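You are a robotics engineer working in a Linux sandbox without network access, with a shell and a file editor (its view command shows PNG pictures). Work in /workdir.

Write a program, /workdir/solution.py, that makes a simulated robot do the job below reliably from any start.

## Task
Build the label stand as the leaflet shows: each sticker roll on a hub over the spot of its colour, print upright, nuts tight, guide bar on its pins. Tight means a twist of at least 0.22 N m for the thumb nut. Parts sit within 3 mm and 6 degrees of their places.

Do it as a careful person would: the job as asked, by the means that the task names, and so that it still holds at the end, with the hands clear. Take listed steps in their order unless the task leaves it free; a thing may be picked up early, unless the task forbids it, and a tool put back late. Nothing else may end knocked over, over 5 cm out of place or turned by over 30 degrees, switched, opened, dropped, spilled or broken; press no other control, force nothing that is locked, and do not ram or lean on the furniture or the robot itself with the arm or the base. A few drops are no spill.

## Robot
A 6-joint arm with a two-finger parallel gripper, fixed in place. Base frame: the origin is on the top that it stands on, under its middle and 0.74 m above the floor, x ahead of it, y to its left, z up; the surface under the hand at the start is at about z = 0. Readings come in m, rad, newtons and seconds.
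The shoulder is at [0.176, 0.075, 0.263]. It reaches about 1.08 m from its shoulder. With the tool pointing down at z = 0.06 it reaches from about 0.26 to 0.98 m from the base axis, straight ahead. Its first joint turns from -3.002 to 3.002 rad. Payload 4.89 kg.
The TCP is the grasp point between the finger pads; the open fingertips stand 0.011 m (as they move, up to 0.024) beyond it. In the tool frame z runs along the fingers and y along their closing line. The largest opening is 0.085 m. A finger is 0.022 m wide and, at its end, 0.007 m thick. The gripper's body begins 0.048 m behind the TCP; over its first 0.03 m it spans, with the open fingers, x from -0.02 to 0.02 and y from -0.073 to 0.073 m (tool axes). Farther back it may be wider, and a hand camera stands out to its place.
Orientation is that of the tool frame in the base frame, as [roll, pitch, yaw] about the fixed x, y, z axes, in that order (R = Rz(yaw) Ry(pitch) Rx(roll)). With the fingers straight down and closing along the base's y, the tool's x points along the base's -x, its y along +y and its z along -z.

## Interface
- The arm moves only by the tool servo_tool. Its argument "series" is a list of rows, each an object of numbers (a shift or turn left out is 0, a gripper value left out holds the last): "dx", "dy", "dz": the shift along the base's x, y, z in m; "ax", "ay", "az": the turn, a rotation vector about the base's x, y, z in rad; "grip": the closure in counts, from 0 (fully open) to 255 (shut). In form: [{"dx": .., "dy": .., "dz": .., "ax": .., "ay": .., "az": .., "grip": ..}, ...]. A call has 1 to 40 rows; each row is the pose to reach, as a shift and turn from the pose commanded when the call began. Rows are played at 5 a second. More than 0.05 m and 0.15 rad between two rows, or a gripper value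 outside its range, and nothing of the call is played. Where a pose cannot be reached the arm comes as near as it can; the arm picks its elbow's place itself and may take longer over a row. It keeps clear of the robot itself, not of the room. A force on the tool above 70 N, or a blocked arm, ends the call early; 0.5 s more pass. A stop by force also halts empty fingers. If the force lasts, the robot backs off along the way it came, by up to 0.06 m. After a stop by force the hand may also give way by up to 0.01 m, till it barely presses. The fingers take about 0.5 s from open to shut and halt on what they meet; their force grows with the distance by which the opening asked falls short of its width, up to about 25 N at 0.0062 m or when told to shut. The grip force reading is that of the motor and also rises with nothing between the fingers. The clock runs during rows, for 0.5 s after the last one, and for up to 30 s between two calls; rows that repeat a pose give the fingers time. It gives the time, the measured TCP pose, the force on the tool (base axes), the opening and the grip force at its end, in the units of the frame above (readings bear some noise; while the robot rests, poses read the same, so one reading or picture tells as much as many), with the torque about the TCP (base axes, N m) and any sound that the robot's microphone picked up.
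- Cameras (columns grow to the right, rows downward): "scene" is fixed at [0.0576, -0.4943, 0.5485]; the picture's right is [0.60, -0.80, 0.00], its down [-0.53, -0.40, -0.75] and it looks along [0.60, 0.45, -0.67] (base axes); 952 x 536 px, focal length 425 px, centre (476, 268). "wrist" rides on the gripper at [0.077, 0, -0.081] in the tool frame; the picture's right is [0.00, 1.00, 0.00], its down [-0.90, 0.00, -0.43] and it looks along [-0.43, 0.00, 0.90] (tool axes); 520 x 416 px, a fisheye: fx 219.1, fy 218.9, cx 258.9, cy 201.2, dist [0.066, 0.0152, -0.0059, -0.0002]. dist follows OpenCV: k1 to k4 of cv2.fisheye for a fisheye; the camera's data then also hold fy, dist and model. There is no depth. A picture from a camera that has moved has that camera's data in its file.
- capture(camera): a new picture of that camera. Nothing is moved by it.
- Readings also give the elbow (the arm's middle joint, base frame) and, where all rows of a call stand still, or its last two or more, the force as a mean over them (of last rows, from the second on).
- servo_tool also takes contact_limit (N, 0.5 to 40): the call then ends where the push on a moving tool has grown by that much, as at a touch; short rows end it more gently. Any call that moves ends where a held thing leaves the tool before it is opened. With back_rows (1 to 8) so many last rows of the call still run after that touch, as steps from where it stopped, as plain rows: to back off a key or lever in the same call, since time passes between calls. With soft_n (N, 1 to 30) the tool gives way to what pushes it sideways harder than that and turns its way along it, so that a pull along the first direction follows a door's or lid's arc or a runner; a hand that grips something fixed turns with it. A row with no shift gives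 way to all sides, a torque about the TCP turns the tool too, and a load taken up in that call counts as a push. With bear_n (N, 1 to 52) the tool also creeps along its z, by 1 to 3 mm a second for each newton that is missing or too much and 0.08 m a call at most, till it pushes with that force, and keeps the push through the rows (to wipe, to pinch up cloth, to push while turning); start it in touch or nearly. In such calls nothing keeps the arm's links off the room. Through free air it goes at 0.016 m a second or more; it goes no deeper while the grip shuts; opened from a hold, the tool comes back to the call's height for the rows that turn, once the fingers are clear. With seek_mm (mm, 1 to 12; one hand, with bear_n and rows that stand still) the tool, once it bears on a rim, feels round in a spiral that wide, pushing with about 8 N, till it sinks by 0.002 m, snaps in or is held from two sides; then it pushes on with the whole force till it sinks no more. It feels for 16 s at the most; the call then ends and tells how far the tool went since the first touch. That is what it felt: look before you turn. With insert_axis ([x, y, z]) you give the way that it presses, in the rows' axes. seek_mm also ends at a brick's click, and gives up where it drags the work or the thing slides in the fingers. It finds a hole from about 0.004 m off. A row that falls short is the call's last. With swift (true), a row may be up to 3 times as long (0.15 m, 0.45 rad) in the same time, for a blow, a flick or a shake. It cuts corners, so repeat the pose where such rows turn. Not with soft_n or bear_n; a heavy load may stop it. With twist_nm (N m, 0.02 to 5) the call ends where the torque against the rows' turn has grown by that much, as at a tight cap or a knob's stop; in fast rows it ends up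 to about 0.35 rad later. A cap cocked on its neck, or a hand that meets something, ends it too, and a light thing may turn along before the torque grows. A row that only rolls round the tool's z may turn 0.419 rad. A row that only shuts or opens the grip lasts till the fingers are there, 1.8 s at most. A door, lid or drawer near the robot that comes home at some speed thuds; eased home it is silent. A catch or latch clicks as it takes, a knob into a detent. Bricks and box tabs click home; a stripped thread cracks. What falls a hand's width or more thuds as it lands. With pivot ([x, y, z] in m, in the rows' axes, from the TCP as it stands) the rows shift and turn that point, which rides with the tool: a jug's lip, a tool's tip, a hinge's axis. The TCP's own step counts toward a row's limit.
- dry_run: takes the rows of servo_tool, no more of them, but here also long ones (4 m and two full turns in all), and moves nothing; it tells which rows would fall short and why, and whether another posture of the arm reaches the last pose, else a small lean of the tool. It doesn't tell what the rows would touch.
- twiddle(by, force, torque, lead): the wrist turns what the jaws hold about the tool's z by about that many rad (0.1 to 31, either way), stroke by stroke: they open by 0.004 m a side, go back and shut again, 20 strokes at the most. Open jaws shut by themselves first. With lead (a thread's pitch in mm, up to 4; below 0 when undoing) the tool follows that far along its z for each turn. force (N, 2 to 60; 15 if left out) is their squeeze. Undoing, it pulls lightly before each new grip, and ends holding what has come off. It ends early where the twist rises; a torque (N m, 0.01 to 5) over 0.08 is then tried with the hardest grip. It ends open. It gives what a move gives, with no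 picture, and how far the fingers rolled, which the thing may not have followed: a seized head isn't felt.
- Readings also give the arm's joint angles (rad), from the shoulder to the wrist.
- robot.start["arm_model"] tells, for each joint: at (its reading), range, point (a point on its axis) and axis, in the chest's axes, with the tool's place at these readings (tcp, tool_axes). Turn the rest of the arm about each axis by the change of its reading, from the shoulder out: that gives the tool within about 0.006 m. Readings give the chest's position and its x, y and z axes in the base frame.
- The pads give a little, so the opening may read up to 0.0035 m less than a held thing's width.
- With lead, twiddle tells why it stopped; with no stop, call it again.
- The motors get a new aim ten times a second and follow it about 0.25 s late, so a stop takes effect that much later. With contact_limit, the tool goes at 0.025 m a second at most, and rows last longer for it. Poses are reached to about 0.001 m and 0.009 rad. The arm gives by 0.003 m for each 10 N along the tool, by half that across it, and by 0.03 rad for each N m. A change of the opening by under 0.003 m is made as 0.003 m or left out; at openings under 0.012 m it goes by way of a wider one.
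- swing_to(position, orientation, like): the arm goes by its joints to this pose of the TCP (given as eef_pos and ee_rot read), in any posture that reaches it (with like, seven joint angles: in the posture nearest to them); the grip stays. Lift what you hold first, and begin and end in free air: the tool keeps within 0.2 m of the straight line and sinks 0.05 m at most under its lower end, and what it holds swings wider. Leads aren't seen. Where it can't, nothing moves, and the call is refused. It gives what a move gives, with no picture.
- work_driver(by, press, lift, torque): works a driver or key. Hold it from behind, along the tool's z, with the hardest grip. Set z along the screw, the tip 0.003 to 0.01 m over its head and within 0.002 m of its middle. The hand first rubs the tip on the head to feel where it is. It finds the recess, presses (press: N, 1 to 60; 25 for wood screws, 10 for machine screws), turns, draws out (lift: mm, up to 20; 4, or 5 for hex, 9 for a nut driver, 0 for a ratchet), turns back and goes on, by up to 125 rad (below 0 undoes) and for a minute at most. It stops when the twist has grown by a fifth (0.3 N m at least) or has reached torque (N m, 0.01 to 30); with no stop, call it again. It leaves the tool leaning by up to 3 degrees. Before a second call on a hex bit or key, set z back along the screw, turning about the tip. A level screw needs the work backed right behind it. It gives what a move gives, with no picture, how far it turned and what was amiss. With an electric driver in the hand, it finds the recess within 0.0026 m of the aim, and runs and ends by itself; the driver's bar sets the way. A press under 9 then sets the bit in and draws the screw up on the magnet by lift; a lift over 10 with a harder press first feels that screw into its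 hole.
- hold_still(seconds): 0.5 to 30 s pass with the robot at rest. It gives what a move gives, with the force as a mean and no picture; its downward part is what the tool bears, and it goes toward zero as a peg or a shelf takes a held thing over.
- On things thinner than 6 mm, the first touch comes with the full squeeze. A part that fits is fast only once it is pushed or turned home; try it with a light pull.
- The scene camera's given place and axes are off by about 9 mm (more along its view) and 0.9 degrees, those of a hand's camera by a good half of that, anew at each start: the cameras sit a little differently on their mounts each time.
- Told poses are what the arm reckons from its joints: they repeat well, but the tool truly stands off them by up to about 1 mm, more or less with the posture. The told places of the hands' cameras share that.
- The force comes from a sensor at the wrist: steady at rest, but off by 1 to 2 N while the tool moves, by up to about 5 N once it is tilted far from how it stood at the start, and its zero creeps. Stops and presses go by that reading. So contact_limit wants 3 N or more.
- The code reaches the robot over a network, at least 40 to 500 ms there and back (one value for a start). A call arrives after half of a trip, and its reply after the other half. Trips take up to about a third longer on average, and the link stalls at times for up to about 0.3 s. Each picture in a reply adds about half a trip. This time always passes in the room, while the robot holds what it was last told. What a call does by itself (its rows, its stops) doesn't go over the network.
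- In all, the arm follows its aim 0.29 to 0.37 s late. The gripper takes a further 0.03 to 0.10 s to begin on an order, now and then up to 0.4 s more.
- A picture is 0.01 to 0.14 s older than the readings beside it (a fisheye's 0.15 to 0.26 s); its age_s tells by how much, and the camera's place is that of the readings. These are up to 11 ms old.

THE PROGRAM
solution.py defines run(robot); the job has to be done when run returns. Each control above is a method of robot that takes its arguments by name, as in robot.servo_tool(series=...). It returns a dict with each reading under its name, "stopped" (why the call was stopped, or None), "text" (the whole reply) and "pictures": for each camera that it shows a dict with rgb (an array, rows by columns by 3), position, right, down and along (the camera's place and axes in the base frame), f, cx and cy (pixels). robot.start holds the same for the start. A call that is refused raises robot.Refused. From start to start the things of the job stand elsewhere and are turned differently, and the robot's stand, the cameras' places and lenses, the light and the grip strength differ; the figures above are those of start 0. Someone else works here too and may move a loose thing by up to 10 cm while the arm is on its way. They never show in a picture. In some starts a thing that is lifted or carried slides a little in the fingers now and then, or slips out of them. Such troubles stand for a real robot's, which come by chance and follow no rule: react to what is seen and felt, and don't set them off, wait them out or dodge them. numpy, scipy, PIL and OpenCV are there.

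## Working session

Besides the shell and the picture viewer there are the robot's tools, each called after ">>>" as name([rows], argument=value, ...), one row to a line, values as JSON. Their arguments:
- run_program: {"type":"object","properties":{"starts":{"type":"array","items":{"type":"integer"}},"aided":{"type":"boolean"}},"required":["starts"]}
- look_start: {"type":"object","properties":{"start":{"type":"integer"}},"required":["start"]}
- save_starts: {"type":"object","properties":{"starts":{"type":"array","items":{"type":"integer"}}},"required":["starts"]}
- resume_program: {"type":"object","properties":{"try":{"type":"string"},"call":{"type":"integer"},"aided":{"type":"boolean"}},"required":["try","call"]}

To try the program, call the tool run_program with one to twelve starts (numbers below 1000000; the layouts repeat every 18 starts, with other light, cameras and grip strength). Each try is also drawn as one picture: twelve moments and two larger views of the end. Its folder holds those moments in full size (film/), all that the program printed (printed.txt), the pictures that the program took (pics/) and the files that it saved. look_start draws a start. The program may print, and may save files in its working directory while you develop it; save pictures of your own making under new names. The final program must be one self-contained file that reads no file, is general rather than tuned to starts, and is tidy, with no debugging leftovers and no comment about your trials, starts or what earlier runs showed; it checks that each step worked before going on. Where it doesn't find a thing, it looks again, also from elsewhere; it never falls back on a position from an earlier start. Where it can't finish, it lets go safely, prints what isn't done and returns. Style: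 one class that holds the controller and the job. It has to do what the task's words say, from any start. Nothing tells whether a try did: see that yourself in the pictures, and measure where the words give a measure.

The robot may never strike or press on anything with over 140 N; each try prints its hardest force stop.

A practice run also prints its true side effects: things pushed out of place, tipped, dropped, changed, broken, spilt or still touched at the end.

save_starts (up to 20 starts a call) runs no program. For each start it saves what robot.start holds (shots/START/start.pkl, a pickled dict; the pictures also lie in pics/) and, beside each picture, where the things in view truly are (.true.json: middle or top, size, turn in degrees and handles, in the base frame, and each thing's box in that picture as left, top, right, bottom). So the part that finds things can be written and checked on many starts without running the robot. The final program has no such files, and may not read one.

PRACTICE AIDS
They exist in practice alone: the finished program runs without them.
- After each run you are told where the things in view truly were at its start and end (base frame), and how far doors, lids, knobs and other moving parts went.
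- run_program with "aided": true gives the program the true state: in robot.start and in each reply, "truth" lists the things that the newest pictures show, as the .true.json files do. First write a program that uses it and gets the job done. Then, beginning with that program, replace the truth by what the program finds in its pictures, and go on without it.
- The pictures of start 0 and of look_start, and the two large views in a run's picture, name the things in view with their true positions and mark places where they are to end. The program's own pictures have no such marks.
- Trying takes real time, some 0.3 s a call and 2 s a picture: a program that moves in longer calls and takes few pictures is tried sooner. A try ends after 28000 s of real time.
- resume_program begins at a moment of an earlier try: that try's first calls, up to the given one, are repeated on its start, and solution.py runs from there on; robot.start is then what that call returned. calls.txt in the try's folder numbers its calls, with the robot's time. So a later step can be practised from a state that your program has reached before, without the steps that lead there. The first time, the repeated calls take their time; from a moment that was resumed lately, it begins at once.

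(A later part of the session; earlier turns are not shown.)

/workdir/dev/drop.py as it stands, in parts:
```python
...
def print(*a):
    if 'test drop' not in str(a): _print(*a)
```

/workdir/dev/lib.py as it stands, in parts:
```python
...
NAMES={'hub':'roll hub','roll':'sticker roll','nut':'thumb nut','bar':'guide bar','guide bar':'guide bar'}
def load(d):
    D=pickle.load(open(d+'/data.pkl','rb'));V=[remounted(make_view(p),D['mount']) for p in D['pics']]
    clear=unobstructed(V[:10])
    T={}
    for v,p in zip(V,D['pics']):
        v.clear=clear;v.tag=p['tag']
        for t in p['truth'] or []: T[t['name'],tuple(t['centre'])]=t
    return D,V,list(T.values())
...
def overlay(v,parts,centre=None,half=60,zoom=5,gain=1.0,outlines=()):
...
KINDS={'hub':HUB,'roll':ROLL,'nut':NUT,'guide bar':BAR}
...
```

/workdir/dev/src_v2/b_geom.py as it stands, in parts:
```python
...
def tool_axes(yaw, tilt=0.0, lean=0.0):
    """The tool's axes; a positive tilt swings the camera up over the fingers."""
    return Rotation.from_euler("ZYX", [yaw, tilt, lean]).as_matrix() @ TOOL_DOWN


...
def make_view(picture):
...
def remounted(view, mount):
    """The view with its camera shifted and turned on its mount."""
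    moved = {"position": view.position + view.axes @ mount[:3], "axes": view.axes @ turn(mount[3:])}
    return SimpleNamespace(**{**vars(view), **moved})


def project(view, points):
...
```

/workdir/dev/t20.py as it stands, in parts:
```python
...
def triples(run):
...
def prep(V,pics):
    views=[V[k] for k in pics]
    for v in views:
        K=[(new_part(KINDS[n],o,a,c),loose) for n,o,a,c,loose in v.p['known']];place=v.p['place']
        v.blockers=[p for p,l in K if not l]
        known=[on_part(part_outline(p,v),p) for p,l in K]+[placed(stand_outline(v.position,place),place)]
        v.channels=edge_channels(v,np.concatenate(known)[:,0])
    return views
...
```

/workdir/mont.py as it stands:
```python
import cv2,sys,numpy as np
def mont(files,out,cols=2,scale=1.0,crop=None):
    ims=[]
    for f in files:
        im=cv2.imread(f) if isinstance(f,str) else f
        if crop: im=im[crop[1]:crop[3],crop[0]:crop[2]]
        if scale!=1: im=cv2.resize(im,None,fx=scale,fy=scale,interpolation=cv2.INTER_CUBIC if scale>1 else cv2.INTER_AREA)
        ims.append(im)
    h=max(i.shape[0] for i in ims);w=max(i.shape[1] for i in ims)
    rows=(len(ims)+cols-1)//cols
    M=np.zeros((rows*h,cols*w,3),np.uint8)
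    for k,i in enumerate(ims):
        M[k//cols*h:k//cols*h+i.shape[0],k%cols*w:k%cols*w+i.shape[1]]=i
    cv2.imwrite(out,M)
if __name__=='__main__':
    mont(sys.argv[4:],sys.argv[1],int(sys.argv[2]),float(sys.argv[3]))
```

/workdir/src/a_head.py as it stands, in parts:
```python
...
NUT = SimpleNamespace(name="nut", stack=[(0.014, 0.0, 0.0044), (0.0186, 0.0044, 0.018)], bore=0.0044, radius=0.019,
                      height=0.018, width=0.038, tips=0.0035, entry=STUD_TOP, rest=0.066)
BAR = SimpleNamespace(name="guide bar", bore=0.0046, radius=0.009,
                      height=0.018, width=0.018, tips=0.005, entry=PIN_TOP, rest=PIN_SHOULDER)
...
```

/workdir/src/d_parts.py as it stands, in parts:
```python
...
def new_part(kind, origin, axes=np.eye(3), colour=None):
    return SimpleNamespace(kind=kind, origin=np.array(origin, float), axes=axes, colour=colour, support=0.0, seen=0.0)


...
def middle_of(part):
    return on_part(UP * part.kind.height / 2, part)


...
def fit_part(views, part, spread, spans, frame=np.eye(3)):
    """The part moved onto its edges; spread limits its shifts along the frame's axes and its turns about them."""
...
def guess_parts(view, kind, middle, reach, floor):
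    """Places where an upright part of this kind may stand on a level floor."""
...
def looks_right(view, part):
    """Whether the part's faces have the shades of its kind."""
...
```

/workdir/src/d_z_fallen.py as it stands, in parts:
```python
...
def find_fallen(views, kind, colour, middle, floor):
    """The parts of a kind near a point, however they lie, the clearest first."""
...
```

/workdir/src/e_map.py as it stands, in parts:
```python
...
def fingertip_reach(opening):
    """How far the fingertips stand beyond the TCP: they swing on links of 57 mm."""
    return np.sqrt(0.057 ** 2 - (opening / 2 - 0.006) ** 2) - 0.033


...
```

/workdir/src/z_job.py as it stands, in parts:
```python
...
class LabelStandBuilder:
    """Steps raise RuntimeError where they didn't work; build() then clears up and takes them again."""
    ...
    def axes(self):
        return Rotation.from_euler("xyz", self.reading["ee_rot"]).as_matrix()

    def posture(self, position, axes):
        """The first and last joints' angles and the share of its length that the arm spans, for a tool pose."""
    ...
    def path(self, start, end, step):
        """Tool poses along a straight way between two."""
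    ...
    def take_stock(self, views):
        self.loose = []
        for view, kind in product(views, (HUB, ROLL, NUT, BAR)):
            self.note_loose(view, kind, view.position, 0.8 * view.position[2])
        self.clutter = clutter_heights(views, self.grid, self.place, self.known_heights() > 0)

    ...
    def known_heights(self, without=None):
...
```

```bash
cd /workdir && sed -n 1100,1300p runs/020_start9/log.txt | grep -E '^(=|!!|> hover|> nudge|> grip)|blocked' | cut -c1-250 | head -30; echo =====; sed -n 819,1003p runs/020_start14/log.txt | grep -E '^(=|!!|>|    )|stopped' | cut -c1-200
```

```text
= follow_stand True [ 529.66 -283.73   -0.06] -0.17
= height_on_stand 0.007484048887347404 
> hover_over nut  o[ 592.8 -143.2   -0.1] z[0. 0. 1.] s0.88
= follow_stand True [ 529.95 -283.3    -0.06] -0.23
= take_stock None 
= follow_stand True [ 529.66 -283.81   -0.06] -0.16
= take_stock None 
!! fetch no loose nut is to be seen
!! fit no loose nut is to be seen
= follow_stand True [ 529.62 -283.75   -0.06] -0.15
= height_on_stand None 
= search [nut  o[ 398.9 -505.4   78.8] z[ 0.338 -0.324 -0.884] s0.59, [, , ]]  TRUE []
> hover_over nut  o[ 398.9 -505.4   78.8] z[ 0.338 -0.324 -0.884] s0.59
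  #864 t1909.4 servo  [ 418.8 -522.4  310.4] [138.5 -34.    0.4] F [0.1, 1.1, -1.1] op 0.0847 stopped in row 8: the arm was blocked (forearm on something outside);  {'the forearm leant on something, up to 55 N': '', 'hardest press of base, trunk or a
!! hover_over a move was stopped: stopped in row 8: the arm was blocked (forearm on something outside); the commanded pose is now the measured one
!! retrieve a move was stopped: stopped in row 8: the arm was blocked (forearm on something outside); the commanded pose is now the measured one
!! fit a move was stopped: stopped in row 8: the arm was blocked (forearm on something outside); the commanded pose is now the measured one
= follow_stand True [ 529.63 -283.6    -0.06] -0.13
= height_on_stand None 
= search [nut  o[ 399.4 -506.1   77.3] z[ 0.319 -0.333 -0.887] s0.60, [, , ]]  TRUE [(' bar', [0.349, -0.411, 0.009], 0)]
> hover_over nut  o[ 399.4 -506.1   77.3] z[ 0.319 -0.333 -0.887] s0.60
  #880 t1948.8 servo  [ 421.1 -523.8  309.4] [141.3 -34.7   0.2] F [-0.5, -0.3, -1.0] op 0.0847 stopped in row 7: the arm was blocked (forearm on something outside);  {'the forearm leant on something, up to 80 N': '', 'hardest press of base, trunk or
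!! hover_over a move was stopped: stopped in row 7: the arm was blocked (forearm on something outside); the commanded pose is now the measured one
!! retrieve a move was stopped: stopped in row 7: the arm was blocked (forearm on something outside); the commanded pose is now the measured one
!! fit a move was stopped: stopped in row 7: the arm was blocked (forearm on something outside); the commanded pose is now the measured one
= follow_stand True [ 529.64 -283.64   -0.06] -0.10
= height_on_stand None 
= search [nut  o[ 399.2 -506.1   77.9] z[ 0.297 -0.319 -0.9  ] s0.61, [, , ]]  TRUE [(' bar', [0.349, -0.411, 0.009], 0)]
> hover_over nut  o[ 399.2 -506.1   77.9] z[ 0.297 -0.319 -0.9  ] s0.61
  #896 t1989.5 servo  [ 419.9 -511.6  308. ] [140.9 -34.6  -0. ] F [-0.9, 0.1, -1.0] op 0.0847 stopped in row 7: the arm was blocked (forearm on something outside);  {'the forearm leant on something, up to 69 N': '', 'hardest press of base, trunk or 
=====
!! fit test drop
> fit nut 1
= follow_stand True [ 530.18 -234.11   -0.43] 0.02
= height_on_stand None 
> retrieve nut None
> look_from_three_sides [ 0.5336 -0.2612  0.1171]
> look_from_three_sides [ 0.3301 -0.0842 -0.0004]
> look_from_three_sides [ 0.2722 -0.2008  0.0065]
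= search [nut  o[ 271.8 -201.5   -2. ] z[0.039 0.045 0.998] s0.88, [, , ]]  TRUE [(' bar', [0.598, -0.346, 0.009], 0), (' nut', [0.445, -0.234, 0.075], 0)]
> hover_over nut  o[ 271.8 -201.5   -2. ] z[0.039 0.045 0.998] s0.88
> grip nut  o[ 272.2 -201.1   -0.7] z[0.015 0.041 0.999] s0.87
= measure_held None nut  o[12.6  0.1 25.2] z[-0.574 -0.    -0.819] s0.00 tilt0.2 TRUE d[-1.7  0.8 -0.5] tilt0
> carry_over [ 0.5302 -0.2341  0.0656]
> line_up [0.    0.    0.066]
= measure_held None nut  o[12.6  0.1 25.2] z[-0.574 -0.    -0.819] s0.00 tilt3.3 TRUE d[-1.5  0.3 -1.1] tilt3
= follow_stand True [ 529.92 -233.7    -0.43] 0.02
= measure_held None nut  o[12.6  0.1 25.2] z[-0.574 -0.    -0.819] s0.00 tilt3.3 TRUE d[-1.6  0.3 -0.8] tilt3
= follow_stand True [ 530.15 -233.77   -0.43] 0.02
= measure_held None nut  o[12.6  0.1 25.2] z[-0.574 -0.    -0.819] s0.00 tilt3.3 TRUE d[-1.7  0.3 -0.7] tilt3
= follow_stand True [ 530.08 -233.73   -0.43] 0.02
= measure_held None nut  o[12.6  0.1 25.2] z[-0.574 -0.    -0.819] s0.00 tilt3.3 TRUE d[-1.7  0.3 -0.7] tilt3
= follow_stand True [ 529.92 -233.74   -0.43] 0.02
= measure_held None nut  o[12.6  0.1 25.2] z[-0.574 -0.    -0.819] s0.00 tilt3.3 TRUE d[-1.7  0.3 -0.7] tilt3
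= follow_stand True [ 529.94 -233.73   -0.43] 0.02
!! line_up the nut could not be lined up
!! fit the nut could not be lined up
> set_down
> carry_over [ 0.4739 -0.0779 -0.0004]
  #652 t1285.6 servo {'contact_limit': 5.0} [475.6 -75.6  27.4] [-131.   -31.9   -0.1] F [2.6, 0.9, -0.1] op 0.0372 stopped in row 33: the force on the tool changed by as much as was ask 
> fit nut 1
= follow_stand True [ 530.08 -234.23   -0.43] 0.05
= height_on_stand None 
> retrieve nut None
> look_from_three_sides [ 0.4736 -0.078   0.0084]
= search [nut  o[475.5 -76.6  -1.8] z[-0.04  -0.007  0.999] s0.87, [, , ]]  TRUE [(' nut', [0.475, -0.077, 0.009], 0)]
> hover_over nut  o[475.5 -76.6  -1.8] z[-0.04  -0.007  0.999] s0.87
> grip nut  o[475.2 -76.7  -1.7] z[-0.02  -0.008  1.   ] s0.87
= measure_held None nut  o[-0.6 -0.1 25.9] z[ 0.022 -0.    -1.   ] s0.00 tilt1.0 TRUE d[ 1.4  0.  -2. ] tilt0
> carry_over [ 0.5301 -0.2342  0.0656]
> line_up [0.    0.    0.066]
= measure_held None nut  o[-0.6 -0.1 25.9] z[ 0.022 -0.    -1.   ] s0.00 tilt0.1 TRUE d[ 1.   0.1 -2.5] tilt1
= follow_stand True [ 529.66 -233.91   -0.43] 0.05
= measure_held None nut  o[-0.6 -0.1 25.9] z[ 0.022 -0.    -1.   ] s0.00 tilt0.1 TRUE d[ 1.  -0.7 -1.9] tilt1
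= follow_stand True [ 530.1  -234.17   -0.43] 0.05
> slide_on [0.    0.    0.066]
  #688 t1346.2 servo {'contact_limit': 5.0} [ 530.4 -233.7   90.5] [-12.1   1.2   0. ] F [1.0, 0.1, 0.6] op 0.0369 stopped in row 5: the force on the tool changed by as much as was aske 
= follow_stand True [ 529.74 -233.86   -0.43] 0.03
= height_on_stand 0.007721289089516546 
> fit nut 2
> fetch nut None
> survey False
= follow_stand True [ 530.53 -233.28   -0.43] -0.16
= take_stock None 
    guide bar  o[ 599.2 -344.4   -0.4] z[0. 0. 1.] s0.91
> survey True
= follow_stand True [ 529.94 -233.84   -0.43] -0.02
= take_stock None 
    guide bar  o[ 597.8 -345.8   -0.4] z[0. 0. 1.] s0.97
!! fetch no loose nut is to be seen
!! fit no loose nut is to be seen
```

```bash
cd /workdir && cat dev/t20.py; cat dev/v1.py; sed -n 775,850p runs/020_start7/log.txt | grep -E '^(=|!!|>|    )|stopped' | cut -c1-200
```

```text
exec(open('/workdir/dev/lib.py').read())
def triples(run):
    L=open(f'/workdir/runs/{run}/log.txt').read().split('\n');R=[];kind=None
    for i,l in enumerate(L):
        if l.startswith('> retrieve'):
            w=l[11:].rsplit(' ',1);kind,col=KINDS[w[0]],(None if w[1]=='None' else w[1])
        if l.startswith('> look_from_three'):
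            pt=np.array([float(x) for x in re.findall(r'-?\d+\.\d*',l)]);pics=[]
            for m in L[i+1:i+14]:
                if not m.startswith('  #'): break
                if 'capture' in m: pics.append(int(m.split('pic')[1]))
            if len(pics)==3: R.append((kind,col,pt,pics))
    return R
def prep(V,pics):
    views=[V[k] for k in pics]
    for v in views:
        K=[(new_part(KINDS[n],o,a,c),loose) for n,o,a,c,loose in v.p['known']];place=v.p['place']
        v.blockers=[p for p,l in K if not l]
        known=[on_part(part_outline(p,v),p) for p,l in K]+[placed(stand_outline(v.position,place),place)]
        v.channels=edge_channels(v,np.concatenate(known)[:,0])
    return views
if __name__=='__main__':
  ims=[]
  for run in sys.argv[1:]:
    D,V=load_run(run)
    for kind,col,pt,pics in triples(run):
        T={tuple(t['centre']):t for k in pics for t in V[k].p['truth'] if t['name']==NAMES[kind.name] and t['tilt']>5 and np.abs(t['centre']-pt)[:2].max()<0.15}
        if not T or kind.name!=os.environ.get("K","nut") or len(ims)>=int(os.environ.get("N",18)): continue
        t=list(T.values())[0];views=prep(V,pics);c=np.array(t['centre']);mid=pt[:2]+np.round((c-pt)[:2]/0.1)*0.1
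        G=guess_fallen(views,kind,mid,0.0);spread=[0.005]*3+[0.15]*3;R=[]
        for g in G:
            g.colour=col;s0=np.mean([has_its_shade(v,g) for v in views])
            p=fit_part(views,right_way_up(views,fit_part(views,g,spread,(6,4,2))),spread,(3,2,1.5))
            R.append((p.support,p.seen,s0,np.mean([has_its_shade(v,p) for v in views]),np.linalg.norm(middle_of(p)-c)*1000,np.degrees(np.arccos(p.axes[2,2])),lowest(p)*1000,p))
        R.sort(key=lambda r:-r[0]);print(run,pics,c,t['tilt'],*[np.round(r[:-1],2) for r in R[:2]])
        for v in views: ims.append(overlay(v,[R[0][-1]],project(v,c),31,4,1.5))
  mont(ims,'/workdir/view/a.png',6,1.0)
import sys,pickle,cv2,numpy as np
sys.path.insert(0,'/workdir')
from mont import mont
d=pickle.load(open(f'runs/{sys.argv[1]}/data.pkl','rb'))
ims=[cv2.cvtColor(np.asarray(d['pics'][int(i)]['rgb']),cv2.COLOR_RGB2BGR) for i in sys.argv[2:]]
mont(ims,'view/a.png',min(3,len(ims)) if len(ims)!=4 else 2,1.0 if len(ims)>4 else 1.4)
= search [nut  o[ 462.5 -292.3   17.9] z[ 0.97  -0.243 -0.006] s0.62, [, , ]]  TRUE [(' bar', [0.548, -0.351, 0.009], 0), (' nut', [0.47, -0.294, 0.019], 90), (' nut', [0.445, -0.234, 0.075], 0)]
> hover_over nut  o[ 462.5 -292.3   17.9] z[ 0.97  -0.243 -0.006] s0.62
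> grip nut  o[ 462.  -292.3   19.7] z[ 0.976 -0.217 -0.019] s0.49
  #560 t1042.4 servo {'contact_limit': 5.0} [ 475.6 -295.2   40.1] [166.3  -8.7   0.3] F [0.9, 0.4, 1.3] op 0.0524 stopped in row 10: the force on the tool changed by as much as was ask 
> nudge nut  o[ 462.  -292.3   19.7] z[ 0.976 -0.217 -0.019] s0.49
  #565 t1057.7 servo {'contact_limit': 5.0} [ 447.2 -293.9   42.3] [-90.3  -0.1  -0.2] F [0.8, -0.2, 0.5] op 0.0 stopped in row 25: the force on the tool changed by as much as was ask 
> look_from_three_sides [ 0.5008 -0.2942  0.0195]
= search [nut  o[ 501.  -291.9   17.6] z[ 0.987 -0.158  0.035] s0.69, [, , ]]  TRUE [(' bar', [0.548, -0.351, 0.009], 0), (' nut', [0.508, -0.293, 0.018], 90), (' nut', [0.445, -0.234, 0.075], 0)]
> hover_over nut  o[ 501.  -291.9   17.6] z[ 0.987 -0.158  0.035] s0.69
> grip nut  o[ 500.4 -291.7   19. ] z[ 0.989 -0.149  0.023] s0.56
  #584 t1097.3 servo {'contact_limit': 5.0} [ 538.5 -297.1   71. ] [171.  -34.   -0.4] F [1.3, -0.8, 0.4] op 0.052 stopped in row 18: the force on the tool changed by as much as was ask 
> nudge nut  o[ 500.4 -291.7   19. ] z[ 0.989 -0.149  0.023] s0.56
> look_from_three_sides [ 0.5393 -0.293   0.0192]
= search [nut  o[ 540.1 -292.4   18.3] z[ 1.    -0.003 -0.012] s0.70, [, , ]]  TRUE [(' bar', [0.548, -0.351, 0.009], 0), (' nut', [0.547, -0.292, 0.018], 90), (' nut', [0.445, -0.234, 0.075], 0)]
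> hover_over nut  o[ 540.1 -292.4   18.3] z[ 1.    -0.003 -0.012] s0.70
> grip nut  o[ 539.7 -292.2   19. ] z[ 1.    -0.003 -0.001] s0.59
  #613 t1158.6 servo {'contact_limit': 5.0} [ 555.1 -292.5   36.4] [179.9 -17.3   0.1] F [1.5, -0.5, 0.7] op 0.0524 stopped in row 11: the force on the tool changed by as much as was ask 
```

```bash
cd /workdir && grep -A12 -m1 take_stock runs/020_start14/log.txt | cut -c1-120; K=nut N=36 python3 dev/t20.py 020_start14 020_start9 2>&1 | cut -c1-220
```

```text
= take_stock None 
    roll green o[391.   20.8  -0.4] z[0. 0. 1.] s0.87
    roll red o[ 311.6 -124.    -0.4] z[0. 0. 1.] s0.74
    roll yellow o[ 263.5 -325.9   -0.4] z[0. 0. 1.] s0.94
    nut  o[387.1 -69.1  -0.4] z[0. 0. 1.] s0.79
    nut  o[555.2 -78.   -0.4] z[0. 0. 1.] s0.84
    nut  o[ 272.  -201.6   -0.4] z[0. 0. 1.] s0.91
    guide bar  o[ 539.  -343.4   -0.4] z[0. 0. 1.] s0.97
    hub  o[638.4 -45.4  -0.4] z[0. 0. 1.] s0.79
    hub  o[ 784.8 -221.5   -0.4] z[0. 0. 1.] s0.80
    hub  o[ 810.3 -330.7   -0.4] z[0. 0. 1.] s0.80
> fit hub 0
> fetch hub None
```

```bash
cd /workdir && cat dev/lib.py; sed -n 690,822p runs/020_start14/log.txt | grep -E '^(=|!!|>|    |DROP)|stopped' | cut -c1-170
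```

```text
import glob,os,pickle,json,sys,time
sys.path.insert(0,'/workdir')
from mont import mont
for f in sorted(glob.glob('/workdir/src/[a-y]_*.py')): exec(compile(open(f).read(),f,'exec'))
NAMES={'hub':'roll hub','roll':'sticker roll','nut':'thumb nut','bar':'guide bar','guide bar':'guide bar'}
def load(d):
    D=pickle.load(open(d+'/data.pkl','rb'));V=[remounted(make_view(p),D['mount']) for p in D['pics']]
    clear=unobstructed(V[:10])
    T={}
    for v,p in zip(V,D['pics']):
        v.clear=clear;v.tag=p['tag']
        for t in p['truth'] or []: T[t['name'],tuple(t['centre'])]=t
    return D,V,list(T.values())
np.set_printoptions(suppress=True,linewidth=200,precision=4)
def load_run(d):
    D=pickle.load(open('/workdir/runs/'+d+'/data.pkl','rb'));V=[]
    for p in D['pics']:
        v=remounted(make_view(p),p['mount'] if np.any(p['mount']) else D['pics'][-1]['mount']);v.p=p
        if v.fisheye is not None: v.clear=D['open_view'].copy()
        v.tcp=np.array(p['reading']['eef_pos']);v.tool=Rotation.from_euler('xyz',p['reading']['ee_rot']).as_matrix();v.opening=opening=p['reading']['opening']
        if opening < 0.08 and v.fisheye is not None:
            half, tip = opening / 2 + 0.001, fingertip_reach(opening) + 0.001
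            for side in (-1, 1):
                corners = np.array([(x, side * y, z) for x in (-0.012, 0.012) for y, z in (
                    (half, tip), (half + 0.008, tip), (half + 0.03, -0.02), (0.075, -0.06), (0.016, -0.07))])
                pixels = project(v, corners @ v.tool.T + v.tcp).astype(np.int32)
                cv2.fillConvexPoly(v.clear, cv2.convexHull(pixels), 0.0)
        V.append(v)
    return D,V
def overlay(v,parts,centre=None,half=60,zoom=5,gain=1.0,outlines=()):
    c=project(v,parts[0].origin+parts[0].axes[:,2]*parts[0].kind.height/2) if centre is None else np.array(centre)
    x0,y0=int(c[0])-half,int(c[1])-half
    im=np.pad(np.clip(255*(v.rgb/255)**(1/gain),0,255),((300,300),(300,300),(0,0)))[y0+300:y0+300+2*half,x0+300:x0+300+2*half].astype(np.uint8)
    im=cv2.resize(im[...,::-1].copy(),None,fx=zoom,fy=zoom,interpolation=cv2.INTER_CUBIC)
    O=[part_outline(p,v)[:,0]@p.axes.T+p.origin for p in parts]+list(outlines)
    for o,col in zip(O,[(0,255,0),(0,0,255),(255,255,0),(255,0,255)]*5):
        px=project(v,o);ok=sample(v.clear,px)>0.99
        for q,k in zip(px,ok): cv2.circle(im,tuple(np.round((q-[x0,y0]+0.5)*zoom-0.5).astype(int).tolist()),1,col if k else (128,128,128),-1)
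    return im
import re
KINDS={'hub':HUB,'roll':ROLL,'nut':NUT,'guide bar':BAR}
def grips(d):
    """(kind, index of the picture taken at the grip)"""
    D,V=load_run(d);R=[]
    for i in range(1,len(V)):
        if V[i].p['held'] and not V[i-1].p['held']: R.append((KINDS[V[i].p['held'][0]],i-1))
    return V,R
def held_part(v,src=None):
    n,o,a,c=(src or v).p['held'];return new_part(KINDS[n],v.tcp+v.tool@o,v.tool@a,c)
> slide_on [0.085 0.    0.017]
= follow_stand True [ 529.87 -234.18   -0.43] 0.01
= height_on_stand -0.0007944231777635459 
> fit nut 0
> fetch nut None
> hover_over nut  o[ 272.  -201.6   -0.4] z[0. 0. 1.] s0.91
> hover_over nut  o[384.6 -66.6  -0.4] z[0. 0. 1.] s0.88
> grip nut  o[385.1 -66.2  -0.4] z[0. 0. 1.] s0.91
= measure_held None nut  o[-0.8 -0.4 26.3] z[-0.  0. -1.] s0.00 tilt0.0 TRUE d[-0.  -0.6 -0.7] tilt0
> carry_over [ 0.4449 -0.2342  0.0656]
DROP nut [0.02  0.049 0.   ]
!! fit test drop
> fit nut 0
= follow_stand True [ 530.51 -233.92   -0.43] 0.06
= height_on_stand None 
> retrieve nut None
> look_from_three_sides [ 0.465  -0.1841  0.117 ]
= search [nut  o[ 466.5 -183.5   10.9] z[-0.045 -0.06   0.997] s0.64, [, , ]]  TRUE [(' nut', [0.556, -0.078, 0.009], 0), (' nut', [0.465, -0.185, 0.022], 0)]
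> hover_over nut  o[ 466.5 -183.5   10.9] z[-0.045 -0.06   0.997] s0.64
> grip nut  o[ 465.9 -184.9   12. ] z[-0.025  0.011  1.   ] s0.65
= measure_held None nut  o[ 6.1 -0.7 27.3] z[-0.291 -0.    -0.957] s0.00 tilt0.2 TRUE d[-1.3 -0.1 -1.2] tilt0
> carry_over [ 0.4455 -0.234   0.0656]
> line_up [-0.085  0.     0.066]
= measure_held None nut  o[ 6.1 -0.7 27.3] z[-0.291 -0.    -0.957] s0.00 tilt0.2 TRUE d[-1.3 -0.8 -0.7] tilt0
= follow_stand True [ 530.14 -233.72   -0.43] 0.06
= measure_held None nut  o[ 6.1 -0.7 27.3] z[-0.291 -0.    -0.957] s0.00 tilt0.2 TRUE d[-1.2 -0.7 -1.1] tilt0
= follow_stand True [ 530.1  -233.75   -0.43] 0.06
> slide_on [-0.085  0.     0.066]
  #561 t1099.5 servo {'contact_limit': 5.0} [ 446.8 -232.2   99.2] [-104.4  -17.1   -0.1] F [1.7, 0.5, -0.4] op 0.0372 stopped in row 5: the force on the tool changed by 
  #562 t1102.4 servo {'bear_n': 8, 'seek_mm': 3} [ 445.2 -232.9   93.1] [-103.9  -16.8   -0.1] F [1.7, 1.2, 0.0] op 0.0369 stopped in row 3: it sank and bears again, or i
  #563 t1103.5 servo {'contact_limit': 5.0} [ 445.2 -232.9   93.1] [-103.8  -16.8   -0.1] F [1.8, 1.0, -0.6] op 0.0369 stopped in row 1: the force on the tool changed by 
= follow_stand True [ 530.36 -233.86   -0.43] 0.09
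= height_on_stand 0.006758225050640415 
> fit nut 1
> fetch nut None
> hover_over nut  o[ 271.8 -200.7   -0.4] z[0. 0. 1.] s0.87
> hover_over nut  o[555.2 -78.   -0.4] z[0. 0. 1.] s0.84
> grip nut  o[555.5 -77.9  -0.4] z[0. 0. 1.] s0.89
= measure_held None nut  o[-0.4 -0.3 26.3] z[-0.005  0.    -1.   ] s0.00 tilt0.1 TRUE d[ 0.4  0.1 -0.6] tilt0
> carry_over [ 0.5304 -0.2339  0.0656]
DROP nut [ 0.003 -0.028  0.   ]
```

```bash
cd /workdir && python3 - <<'E'
import re
s=open('dev/lib.py').read()
a=s.index('def load_run(d):');b=s.index('def overlay')
s=s[:a]+'''class _Lazy:
    def __init__(s,D): s.D=D
    def __len__(s): return len(s.D['pics'])
    def __iter__(s): return (s[i] for i in range(len(s)))
    def __getitem__(s,i):
        if isinstance(i,slice): return [s[k] for k in range(*i.indices(len(s)))]
        D=s.D;p=D['pics'][i]
        v=remounted(make_view(p),p['mount'] if np.any(p['mount']) else D['pics'][-1]['mount']);v.p=p
        if v.fisheye is not None: v.clear=D['open_view'].copy()
        v.tcp=np.array(p['reading']['eef_pos']);v.tool=Rotation.from_euler('xyz',p['reading']['ee_rot']).as_matrix();v.opening=opening=p['reading']['opening']
        if opening < 0.08 and v.fisheye is not None:
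            half, tip = opening / 2 + 0.001, fingertip_reach(opening) + 0.001
            for side in (-1, 1):
                corners = np.array([(x, side * y, z) for x in (-0.012, 0.012) for y, z in (
                    (half, tip), (half + 0.008, tip), (half + 0.03, -0.02), (0.075, -0.06), (0.016, -0.07))])
                pixels = project(v, corners @ v.tool.T + v.tcp).astype(np.int32)
                cv2.fillConvexPoly(v.clear, cv2.convexHull(pixels), 0.0)
        return v
def load_run(d):
    D=pickle.load(open('/workdir/runs/'+d+'/data.pkl','rb'));return D,_Lazy(D)
'''+s[b:]
open('dev/lib.py','w').write(s)
E
sed -n 693,705p runs/020_start14/log.txt | cut -c1-170; grep -n -A14 'hover_over nut  o\[ 27' runs/012_start14/log.txt | cut -c1-170
```

```text
  #501 t998.3 servo  [ 615.3 -233.2  135.4] [ 8.9  0.2 -0. ] F [0.6, -0.3, -0.6] op 0.0679  
  #502 t999.8 servo  [ 615.4 -234.3  135.1] [ 8.8  0.2 -0. ] F [0.9, -0.3, -0.7] op 0.0679  
  #503 t1001.1 servo  [ 615.4 -234.3  135.1] [ 8.8  0.2 -0. ] F [0.9, -0.6, -0.4] op 0.0849  
  #504 capture pic136
= follow_stand True [ 529.87 -234.18   -0.43] 0.01
= height_on_stand -0.0007944231777635459 
> fit nut 0
> fetch nut None
> hover_over nut  o[ 272.  -201.6   -0.4] z[0. 0. 1.] s0.91
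  #505 t1006.4 servo  [ 419.7 -221.9  135.9] [-124.5  -20.8    0.2] F [2.4, 0.2, -0.2] op 0.0849  
  #506 t1009.9 servo  [ 295.3 -214.3  135.5] [150.2 -34.5  -0.1] F [2.4, -1.1, -0.2] op 0.0849  
  #507 capture pic137
> hover_over nut  o[384.6 -66.6  -0.4] z[0. 0. 1.] s0.88
392:> hover_over nut  o[ 272.3 -201.1   -0.4] z[0. 0. 1.] s0.88
393-  #252 t414.7 servo  [ 530.  -214.6  135.3] [67.6  0.  -0.1] F [0.6, 0.3, -0.4] op 0.0849  
394-  #253 t419.4 servo  [ 530.2 -214.1  135.3] [-83.1  -4.8   0.1] F [0.5, 0.7, -0.5] op 0.0849  
395-  #254 t423.3 servo  [ 530.  -214.3  135.1] [164.9  -8.5   0.2] F [0.7, -0.3, -0.1] op 0.0849  
396-  #255 t425.9 servo  [ 275.1 -202.1  134.6] [164.9  -8.4   0.2] F [0.8, -0.3, -0.3] op 0.0849  
397-  #256 capture pic76
398-> grip nut  o[ 271.7 -200.7   -0.4] z[0. 0. 1.] s0.82
399-  #257 t427.5 servo  [ 275.1 -202.2  134.5] [164.9  -8.5   0.2] F [0.6, 0.0, -0.5] op 0.0521  
400-  #258 t428.8 servo  [ 274.1 -201.8  135.5] [164.9  -8.5   0.2] F [0.7, -0.4, -0.4] op 0.0521  
401-  #259 t432.9 servo {'contact_limit': 5.0} [ 274.  -201.7   67.2] [164.9  -8.5   0.2] F [0.2, -0.5, 0.2] op 0.0521  
402-  #260 capture pic77
403-  #261 t434.3 servo  [ 274.  -201.7   67.3] [164.9  -8.5   0.2] F [0.5, -0.7, 0.0] op 0.0521  
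404-  #262 t437.2 servo {'contact_limit': 5.0} [ 274.1 -201.    27.4] [164.9  -8.5   0.2] F [0.3, -0.5, -0.5] op 0.0521  
405-  #263 t438.5 servo  [ 274.1 -200.8   27.4] [164.9  -8.5   0.1] F [1.0, -0.5, 0.0] op 0.0381  
406-  #264 capture pic78
```

```bash
cd /workdir && cat > dev/t30.py <<'E'
exec(open('/workdir/dev/lib.py').read())
exec(open('/workdir/src/z_job.py').read())
S=pickle.load(open('/workdir/shots/14/start.pkl','rb'))
job=LabelStandBuilder(SimpleNamespace(start=S))
print(job.arm)
for tilt in (0,-0.15,-0.3,-0.45,-0.6):
  for z in (0.027,0.15):
    p=job.posture(np.array([0.274,-0.201,z]),tool_axes(np.radians(164.9),tilt));w=np.array([0.274,-0.201,z])-job.arm.hand*tool_axes(np.radians(164.9),tilt)[:,2]-job.arm.root
    print(tilt,z,round(p.stretch,3),p.cramped,np.hypot(*w[:2])/job.arm.aside,p.roll)
D,V=load_run('020_start14')
v=V[137]
G=guess_parts(v,NUT,np.array([0.272,-0.2016,0]),0.16,-0.0004)
for g in G[:6]:
    f=fit_part([v],g,[0.005,0.005,0,0,0,0],(4,2,1.5));print(g.origin,looks_right(v,g),f.origin,f.support,f.seen,looks_right(v,f))
p=new_part(NUT,[0.272,-0.2016,0])
mont([cv2.cvtColor(v.rgb.astype(np.uint8),cv2.COLOR_RGB2BGR),overlay(v,[p],None,52,4,1.5)],'view/a.png',2,1.3)
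E
python3 dev/t30.py
```

```text
namespace(root=array([ 0.06  , -0.0001,  0.2629]), aside=np.float64(0.13400556000000002), length=np.float64(0.8169674873017507), wrist=np.float64(0.10000604000000007), hand=np.float64(0.24203287))
0 0.027 0.197 True 2.1903927198286457 2.1772012037599158
0 0.15 0.253 False 2.1903927198286457 2.1772012037599158
-0.15 0.027 0.242 False 2.4318264415779294 2.2853893136811543
-0.15 0.15 0.294 False 2.4318264415779294 2.2853893136811543
-0.3 0.027 0.288 False 2.673107699799724 2.3848726689440722
-0.3 0.15 0.334 False 2.673107699799724 2.3848726689440722
-0.45 0.027 0.333 False 2.9070868903275917 2.4791583415645126
-0.45 0.15 0.374 False 2.9070868903275917 2.4791583415645126
-0.6 0.027 0.379 False 3.127169003201171 2.5703789009715026
-0.6 0.15 0.412 False 3.127169003201171 2.5703789009715026
[ 0.112  -0.3356 -0.0004] False [ 0.1078 -0.3367 -0.0004] 0.28225806451612906 1.0 False
[ 0.268  -0.1976 -0.0004] False [ 0.2717 -0.2002 -0.0004] 0.8611111111111112 1.0 True
[ 0.384  -0.0716 -0.0004] True [ 0.3846 -0.0666 -0.0004] 0.8813559322033898 1.0 True
[ 0.198  -0.3136 -0.0004] False [ 0.1952 -0.3148 -0.0004] 0.15966386554621848 1.0 False
[ 0.114  -0.3056 -0.0004] False [ 0.1071 -0.3062 -0.0004] 0.31451612903225806 1.0 False
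[ 0.382  -0.0416 -0.0004] False [ 0.3836 -0.0461 -0.0004] 0.21487603305785125 1.0 False
```

View /workdir/view/a.png

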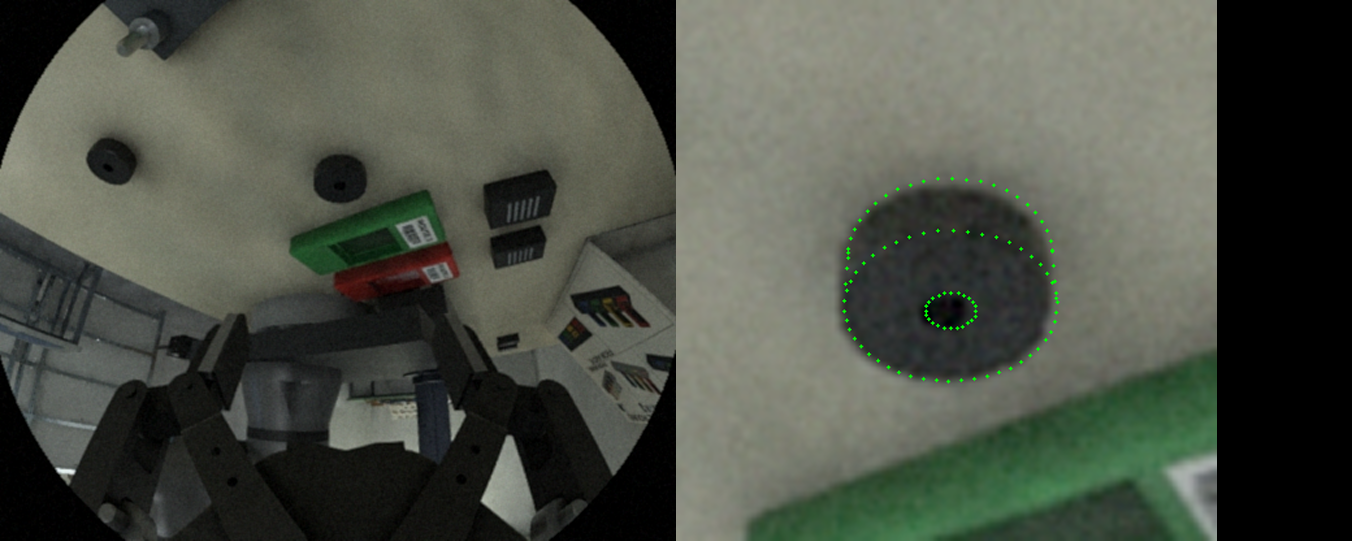

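```bash
cd /workdir && cat > dev/t31.py <<'E'
exec(open('/workdir/dev/lib.py').read())
ims=[]
for r in sys.argv[1:]:
    D,V=load_run(r)
    views=[V[k] for k in range(10)];place=V[11].p['place'];grid=D['grid']
    exec(open('/workdir/src/z_job.py').read())
    job=LabelStandBuilder(SimpleNamespace(start=pickle.load(open('/workdir/shots/14/start.pkl','rb'))))
    job.place=place;job.grid=grid;job.take_stock(views)
    h=np.maximum(job.clutter,job.known_heights())
    im=cv2.applyColorMap(np.clip(h*900,0,255).astype(np.uint8),cv2.COLORMAP_JET)[::-1]
    ims.append(cv2.resize(im,None,fx=1.5,fy=1.5,interpolation=0))
    del D,V
mont(ims,'view/a.png',3,1.0)
E
python3 dev/t31.py 020_start14 012_start14 020_start9
```

```text
(no output)
```

View /workdir/view/a.png

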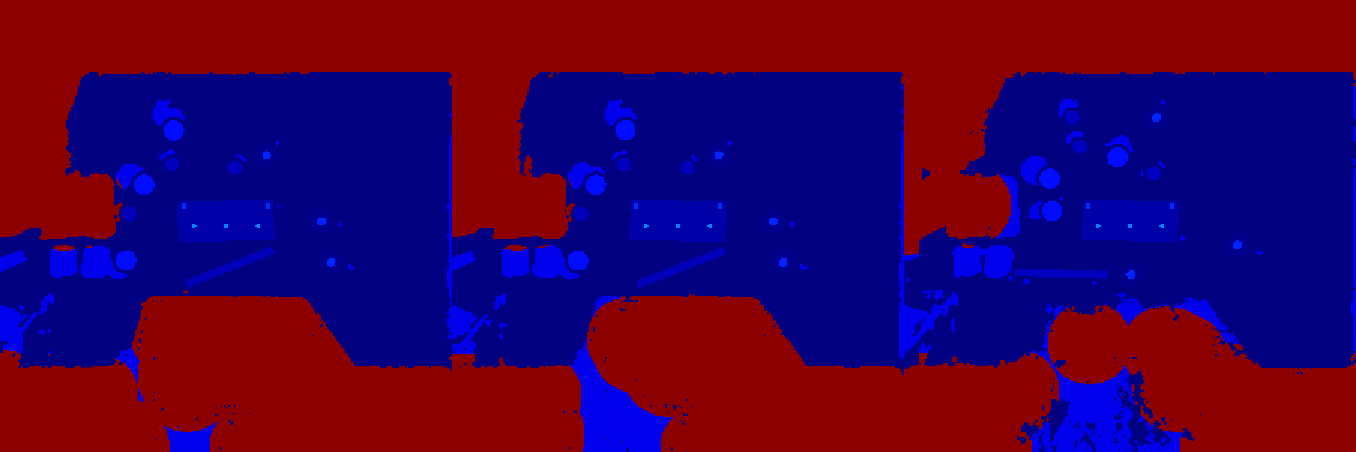

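```bash
cd /workdir && K=nut N=36 python3 dev/t20.py 020_start14 020_start9 2>&1 | cut -c1-220
```

```text
020_start14 [165, 166, 167] [ 0.277 -0.277  0.019] 90 [ 0.57  1.    1.    1.    2.22 89.83 -1.64] [ 0.56  1.    0.98  1.    1.99 89.21 -1.47]
020_start14 [205, 206, 207] [ 0.277 -0.277  0.019] 90 [  0.52   1.     1.     0.96  95.79  75.15 -17.25] [ 0.52  1.    0.96  1.    4.23 97.85 -4.76]
020_start9 [141, 142, 143] [ 0.481 -0.166  0.009] 180 [  0.83   1.     1.     1.     1.92 179.55  -1.48] [  0.83   1.     1.     1.     1.94 179.46  -1.53]
020_start9 [144, 145, 146] [ 0.481 -0.166  0.009] 180 [  0.84   1.     1.     1.     1.32 179.79  -0.89] [  0.83   1.     1.     1.     1.33 179.75  -0.88]
020_start9 [150, 151, 152] [ 0.721 -0.144  0.018] 90 [ 0.5   1.    0.84  0.89  5.75 49.21 -3.84] [ 0.49  1.    0.86  0.85  7.27 48.11 -5.13]
020_start9 [153, 154, 155] [ 0.721 -0.144  0.018] 90 [ 0.7   1.    0.64  1.    1.07 87.67 -0.27] [ 0.69  1.    0.98  1.    1.1  87.56 -0.22]
020_start9 [170, 171, 172] [ 0.721 -0.144  0.055] 90 [ 0.56  1.    1.    1.    1.5  89.74 35.69] [ 0.55  1.    1.    1.    1.49 89.68 35.71]
020_start9 [185, 186, 187] [ 0.721 -0.144  0.055] 90 [ 0.59  1.    1.    1.    0.59 88.51 36.37] [ 0.58  1.    1.    1.    0.59 88.66 36.32]
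020_start9 [191, 192, 193] [ 0.754 -0.191  0.009] 180 [  0.87   1.     0.98   1.     1.24 179.04  -1.33] [  0.87   1.     0.99   0.98   1.38 178.33  -1.7 ]
020_start9 [199, 200, 201] [ 0.721 -0.143  0.018] 90 [ 0.56  1.    0.79  1.    0.77 91.05 -0.75] [ 0.5   1.    0.95  1.    0.88 90.86 -0.79]
020_start9 [205, 206, 207] [ 0.721 -0.143  0.018] 90 [ 0.43  1.    0.93  0.94  3.57 46.   -1.48] [ 0.41  1.    0.98  0.95  3.63 45.75 -1.5 ]
020_start9 [217, 218, 219] [ 0.721 -0.143  0.018] 90 [ 0.57  1.    1.    1.    1.05 91.04 -0.86] [ 0.48  1.    0.98  0.92  5.01 43.89 -2.19]
```

View /workdir/view/a.png

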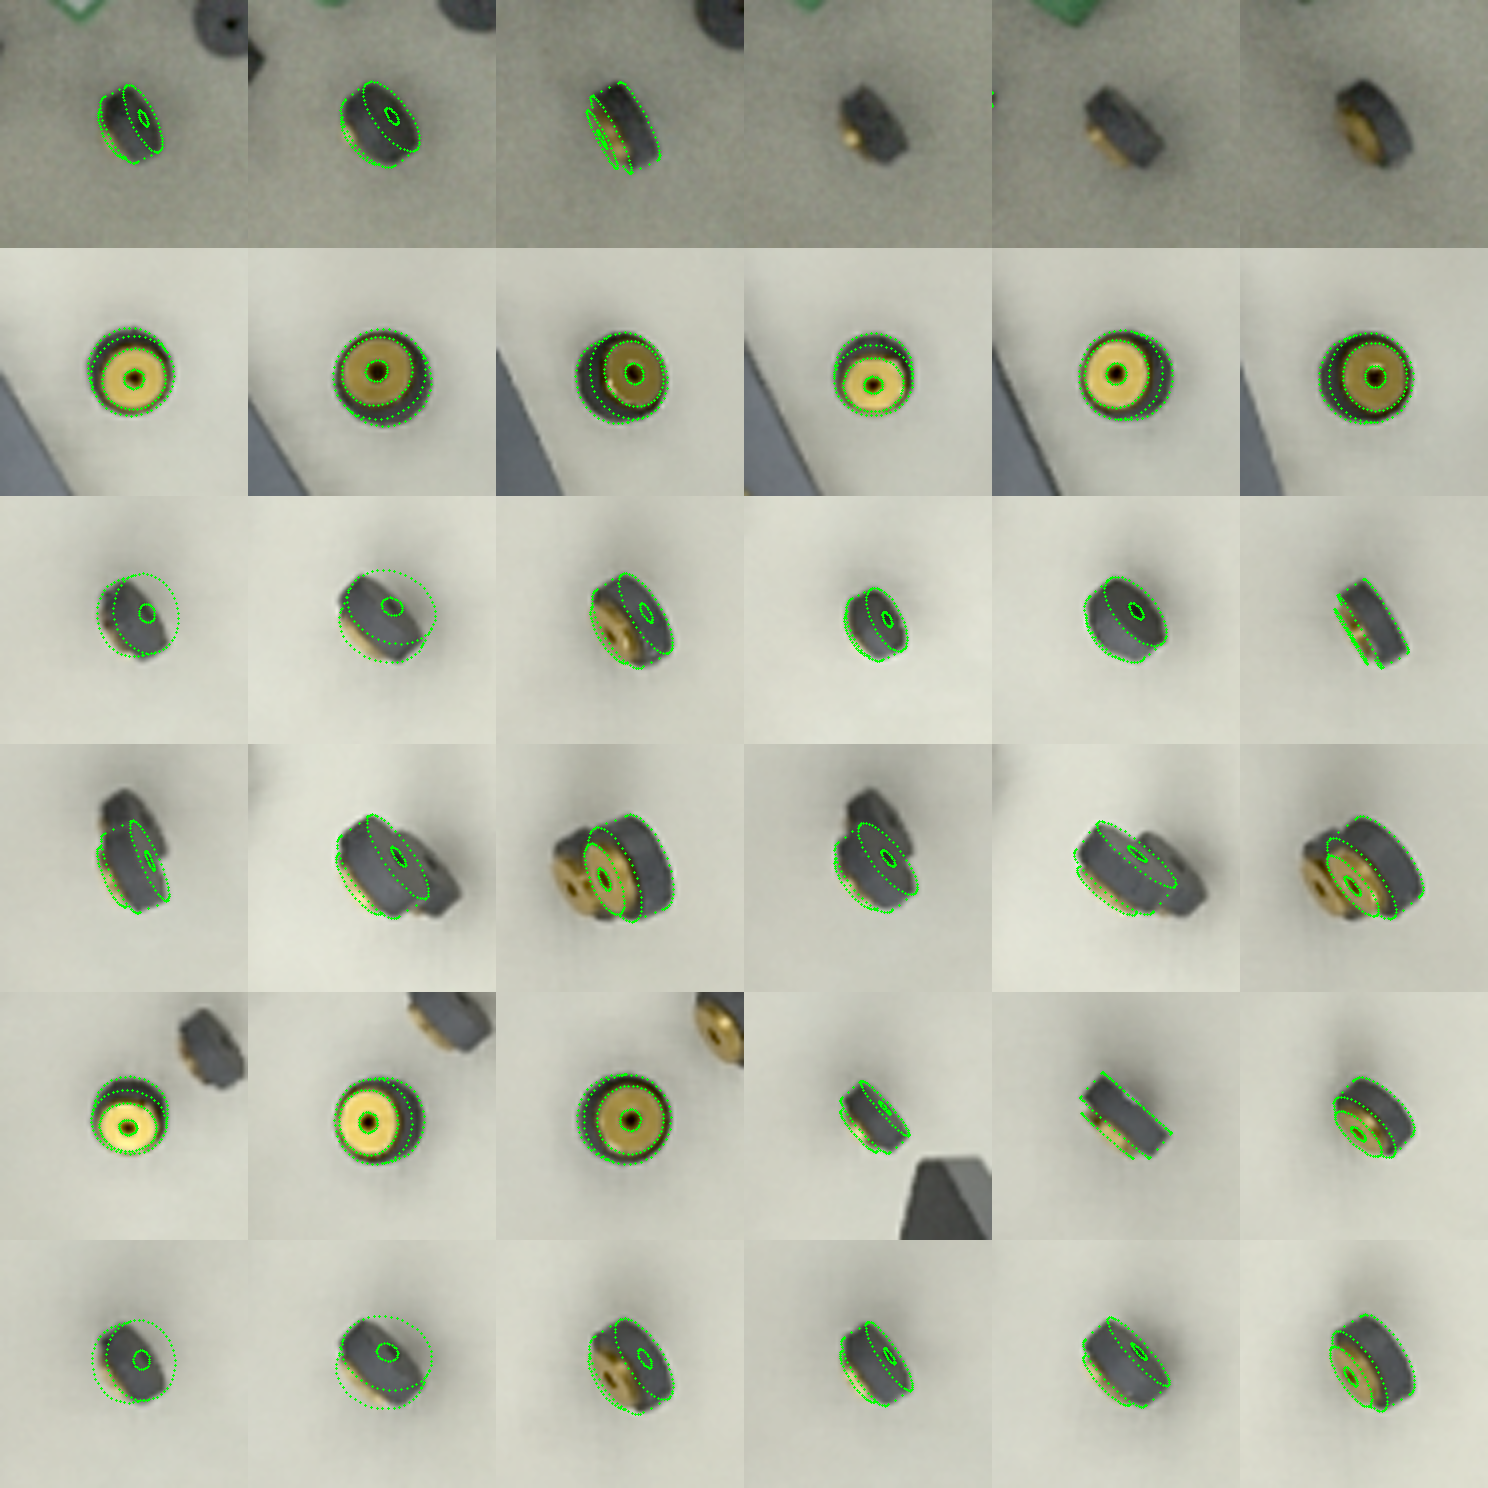

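```bash
cd /workdir && cat > dev/mkset.py <<'E'
exec(open('/workdir/dev/t20.py').read().split("if __name__")[0])
os.makedirs('/workdir/dev/set',exist_ok=True)
for run in sys.argv[1:]:
    run=os.path.basename(run)
    if not os.path.exists(f'/workdir/runs/{run}/log.txt'): continue
    R=triples(run)
    if not R: continue
    D,V=load_run(run);n=0;seen={}
    if 'known' not in D['pics'][0]: continue
    for kind,col,pt,pics in R:
        P=[D['pics'][k] for k in pics]
        known=[o+a[:,2]*KINDS[nm].height/2 for nm,o,a,c,l in P[0]['known']]
        T={tuple(t['centre']):t for p in P for t in p['truth'] or [] if t['name']==NAMES[kind.name] and np.abs(t['centre']-pt)[:2].max()<0.15 and min([np.linalg.norm(t['centre']-k) for k in known]+[1])>0.012}
        if len(T)!=1: continue
        t=list(T.values())[0];key=tuple(np.round(np.array(t['centre'])/0.01));seen[key]=seen.get(key,0)+1
        if seen[key]>3 or (t['tilt']<3 and t['centre'][2]<kind.height/2+0.002 and np.random.random()<0.75): continue
        pickle.dump(dict(pics=P,open_view=D['open_view'],kind=kind.name,col=col,pt=pt,t=t),open(f'/workdir/dev/set/{kind.name[:3]}_{run}_{pics[0]}.pkl','wb'));n+=1
    print(run,n);del D,V
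E
python3 dev/mkset.py runs/01[0-9]_* runs/020_* 2>&1 | tr '\n' ';'; ls dev/set | cut -c1-3 | sort | uniq -c
cat > dev/evalset.py <<'E'
exec(open('/workdir/dev/t20.py').read().split("if __name__")[0])
ok=0;F=sorted(glob.glob(f'/workdir/dev/set/{sys.argv[1]}*.pkl'));t0=time.time();ims=[]
for f in F:
    D=pickle.load(open(f,'rb'));V=_Lazy(D);views=prep(V,[0,1,2]);t=D['t'];pt=D['pt'];c=np.array(t['centre']);kind=KINDS[D['kind']]
    mid=pt[:2]+np.round((c-pt)[:2]/0.1)*0.1
    R=find_fallen(views,kind,D['col'],mid,0.0)
    known=[o+a[:,2]*KINDS[nm].height/2 for nm,o,a,cc,l in D['pics'][0]['known'] if nm==kind.name]
    R=[p for p in R if min([np.linalg.norm(middle_of(p)-k) for k in known]+[1])>0.012]
    if R:
        p=R[0];e=np.linalg.norm(middle_of(p)-c)*1000;tl=np.degrees(np.arccos(p.axes[2,2]));de=abs(tl-t['tilt'])
        if kind is BAR: de=min(de,abs(180-tl-t['tilt']))
        good=e<4.5 and de<12
    else: good=False
    ok+=good
    if not good:
        print(os.path.basename(f),c,t['tilt'],(round(e,1),round(tl),round(p.support,2)) if R else None)
        for v in views: ims.append(overlay(v,R[:1],project(v,c),31 if kind is NUT else 62,4 if kind is NUT else 2,1.5))
print(sys.argv[1],ok,'of',len(F),round((time.time()-t0)/len(F),1),'s each')
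if ims: mont(ims[:36],f'/workdir/view/{sys.argv[1][:3]}.png',6,1.0)
E
(python3 dev/evalset.py nut > /tmp/n.txt &) ; python3 dev/evalset.py rol; python3 dev/evalset.py gui; sleep 20; cat /tmp/n.txt
```

```text
011_start6 3;011_start7 8;011_start8 18;011_start9 6;012_start10 0;012_start11 1;012_start12 6;012_start15 0;012_start25 0;014_start14 4;014_start6 9;014_start7 24;014_start9 22;016_start12 0;016_start7 1;017_start7 1;018_start0 9;018_start7 0;019_start7 2;020_start14 16;020_start6 10;020_start7 17;020_start9 9;     39 gui
     42 hub
     45 nut
     40 rol
rol_011_start8_138.pkl [0.106 0.623 0.027] 90 (np.float64(6.9), 88, np.float64(0.63))
rol_014_start14_50.pkl [ 0.308 -0.19   0.026] 90 (np.float64(8.2), 80, np.float64(0.63))
rol_014_start14_53.pkl [ 0.308 -0.19   0.026] 90 None
rol_014_start7_117.pkl [ 0.684 -0.08   0.02 ] 180 (np.float64(0.8), 1, np.float64(0.82))
rol_014_start7_87.pkl [ 0.55  -0.308  0.027] 90 None
rol_020_start14_70.pkl [ 0.445 -0.355  0.02 ] 180 (np.float64(1.6), 3, np.float64(0.8))
rol 34 of 40 5.7 s each
gui 39 of 39 6.4 s each
nut_011_start7_128.pkl [ 0.522 -0.184  0.032] 90 None
nut_011_start7_132.pkl [ 0.522 -0.184  0.032] 90 None
nut_014_start7_158.pkl [ 0.533 -0.178  0.031] 90 None
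nut 42 of 45 4.4 s each
```

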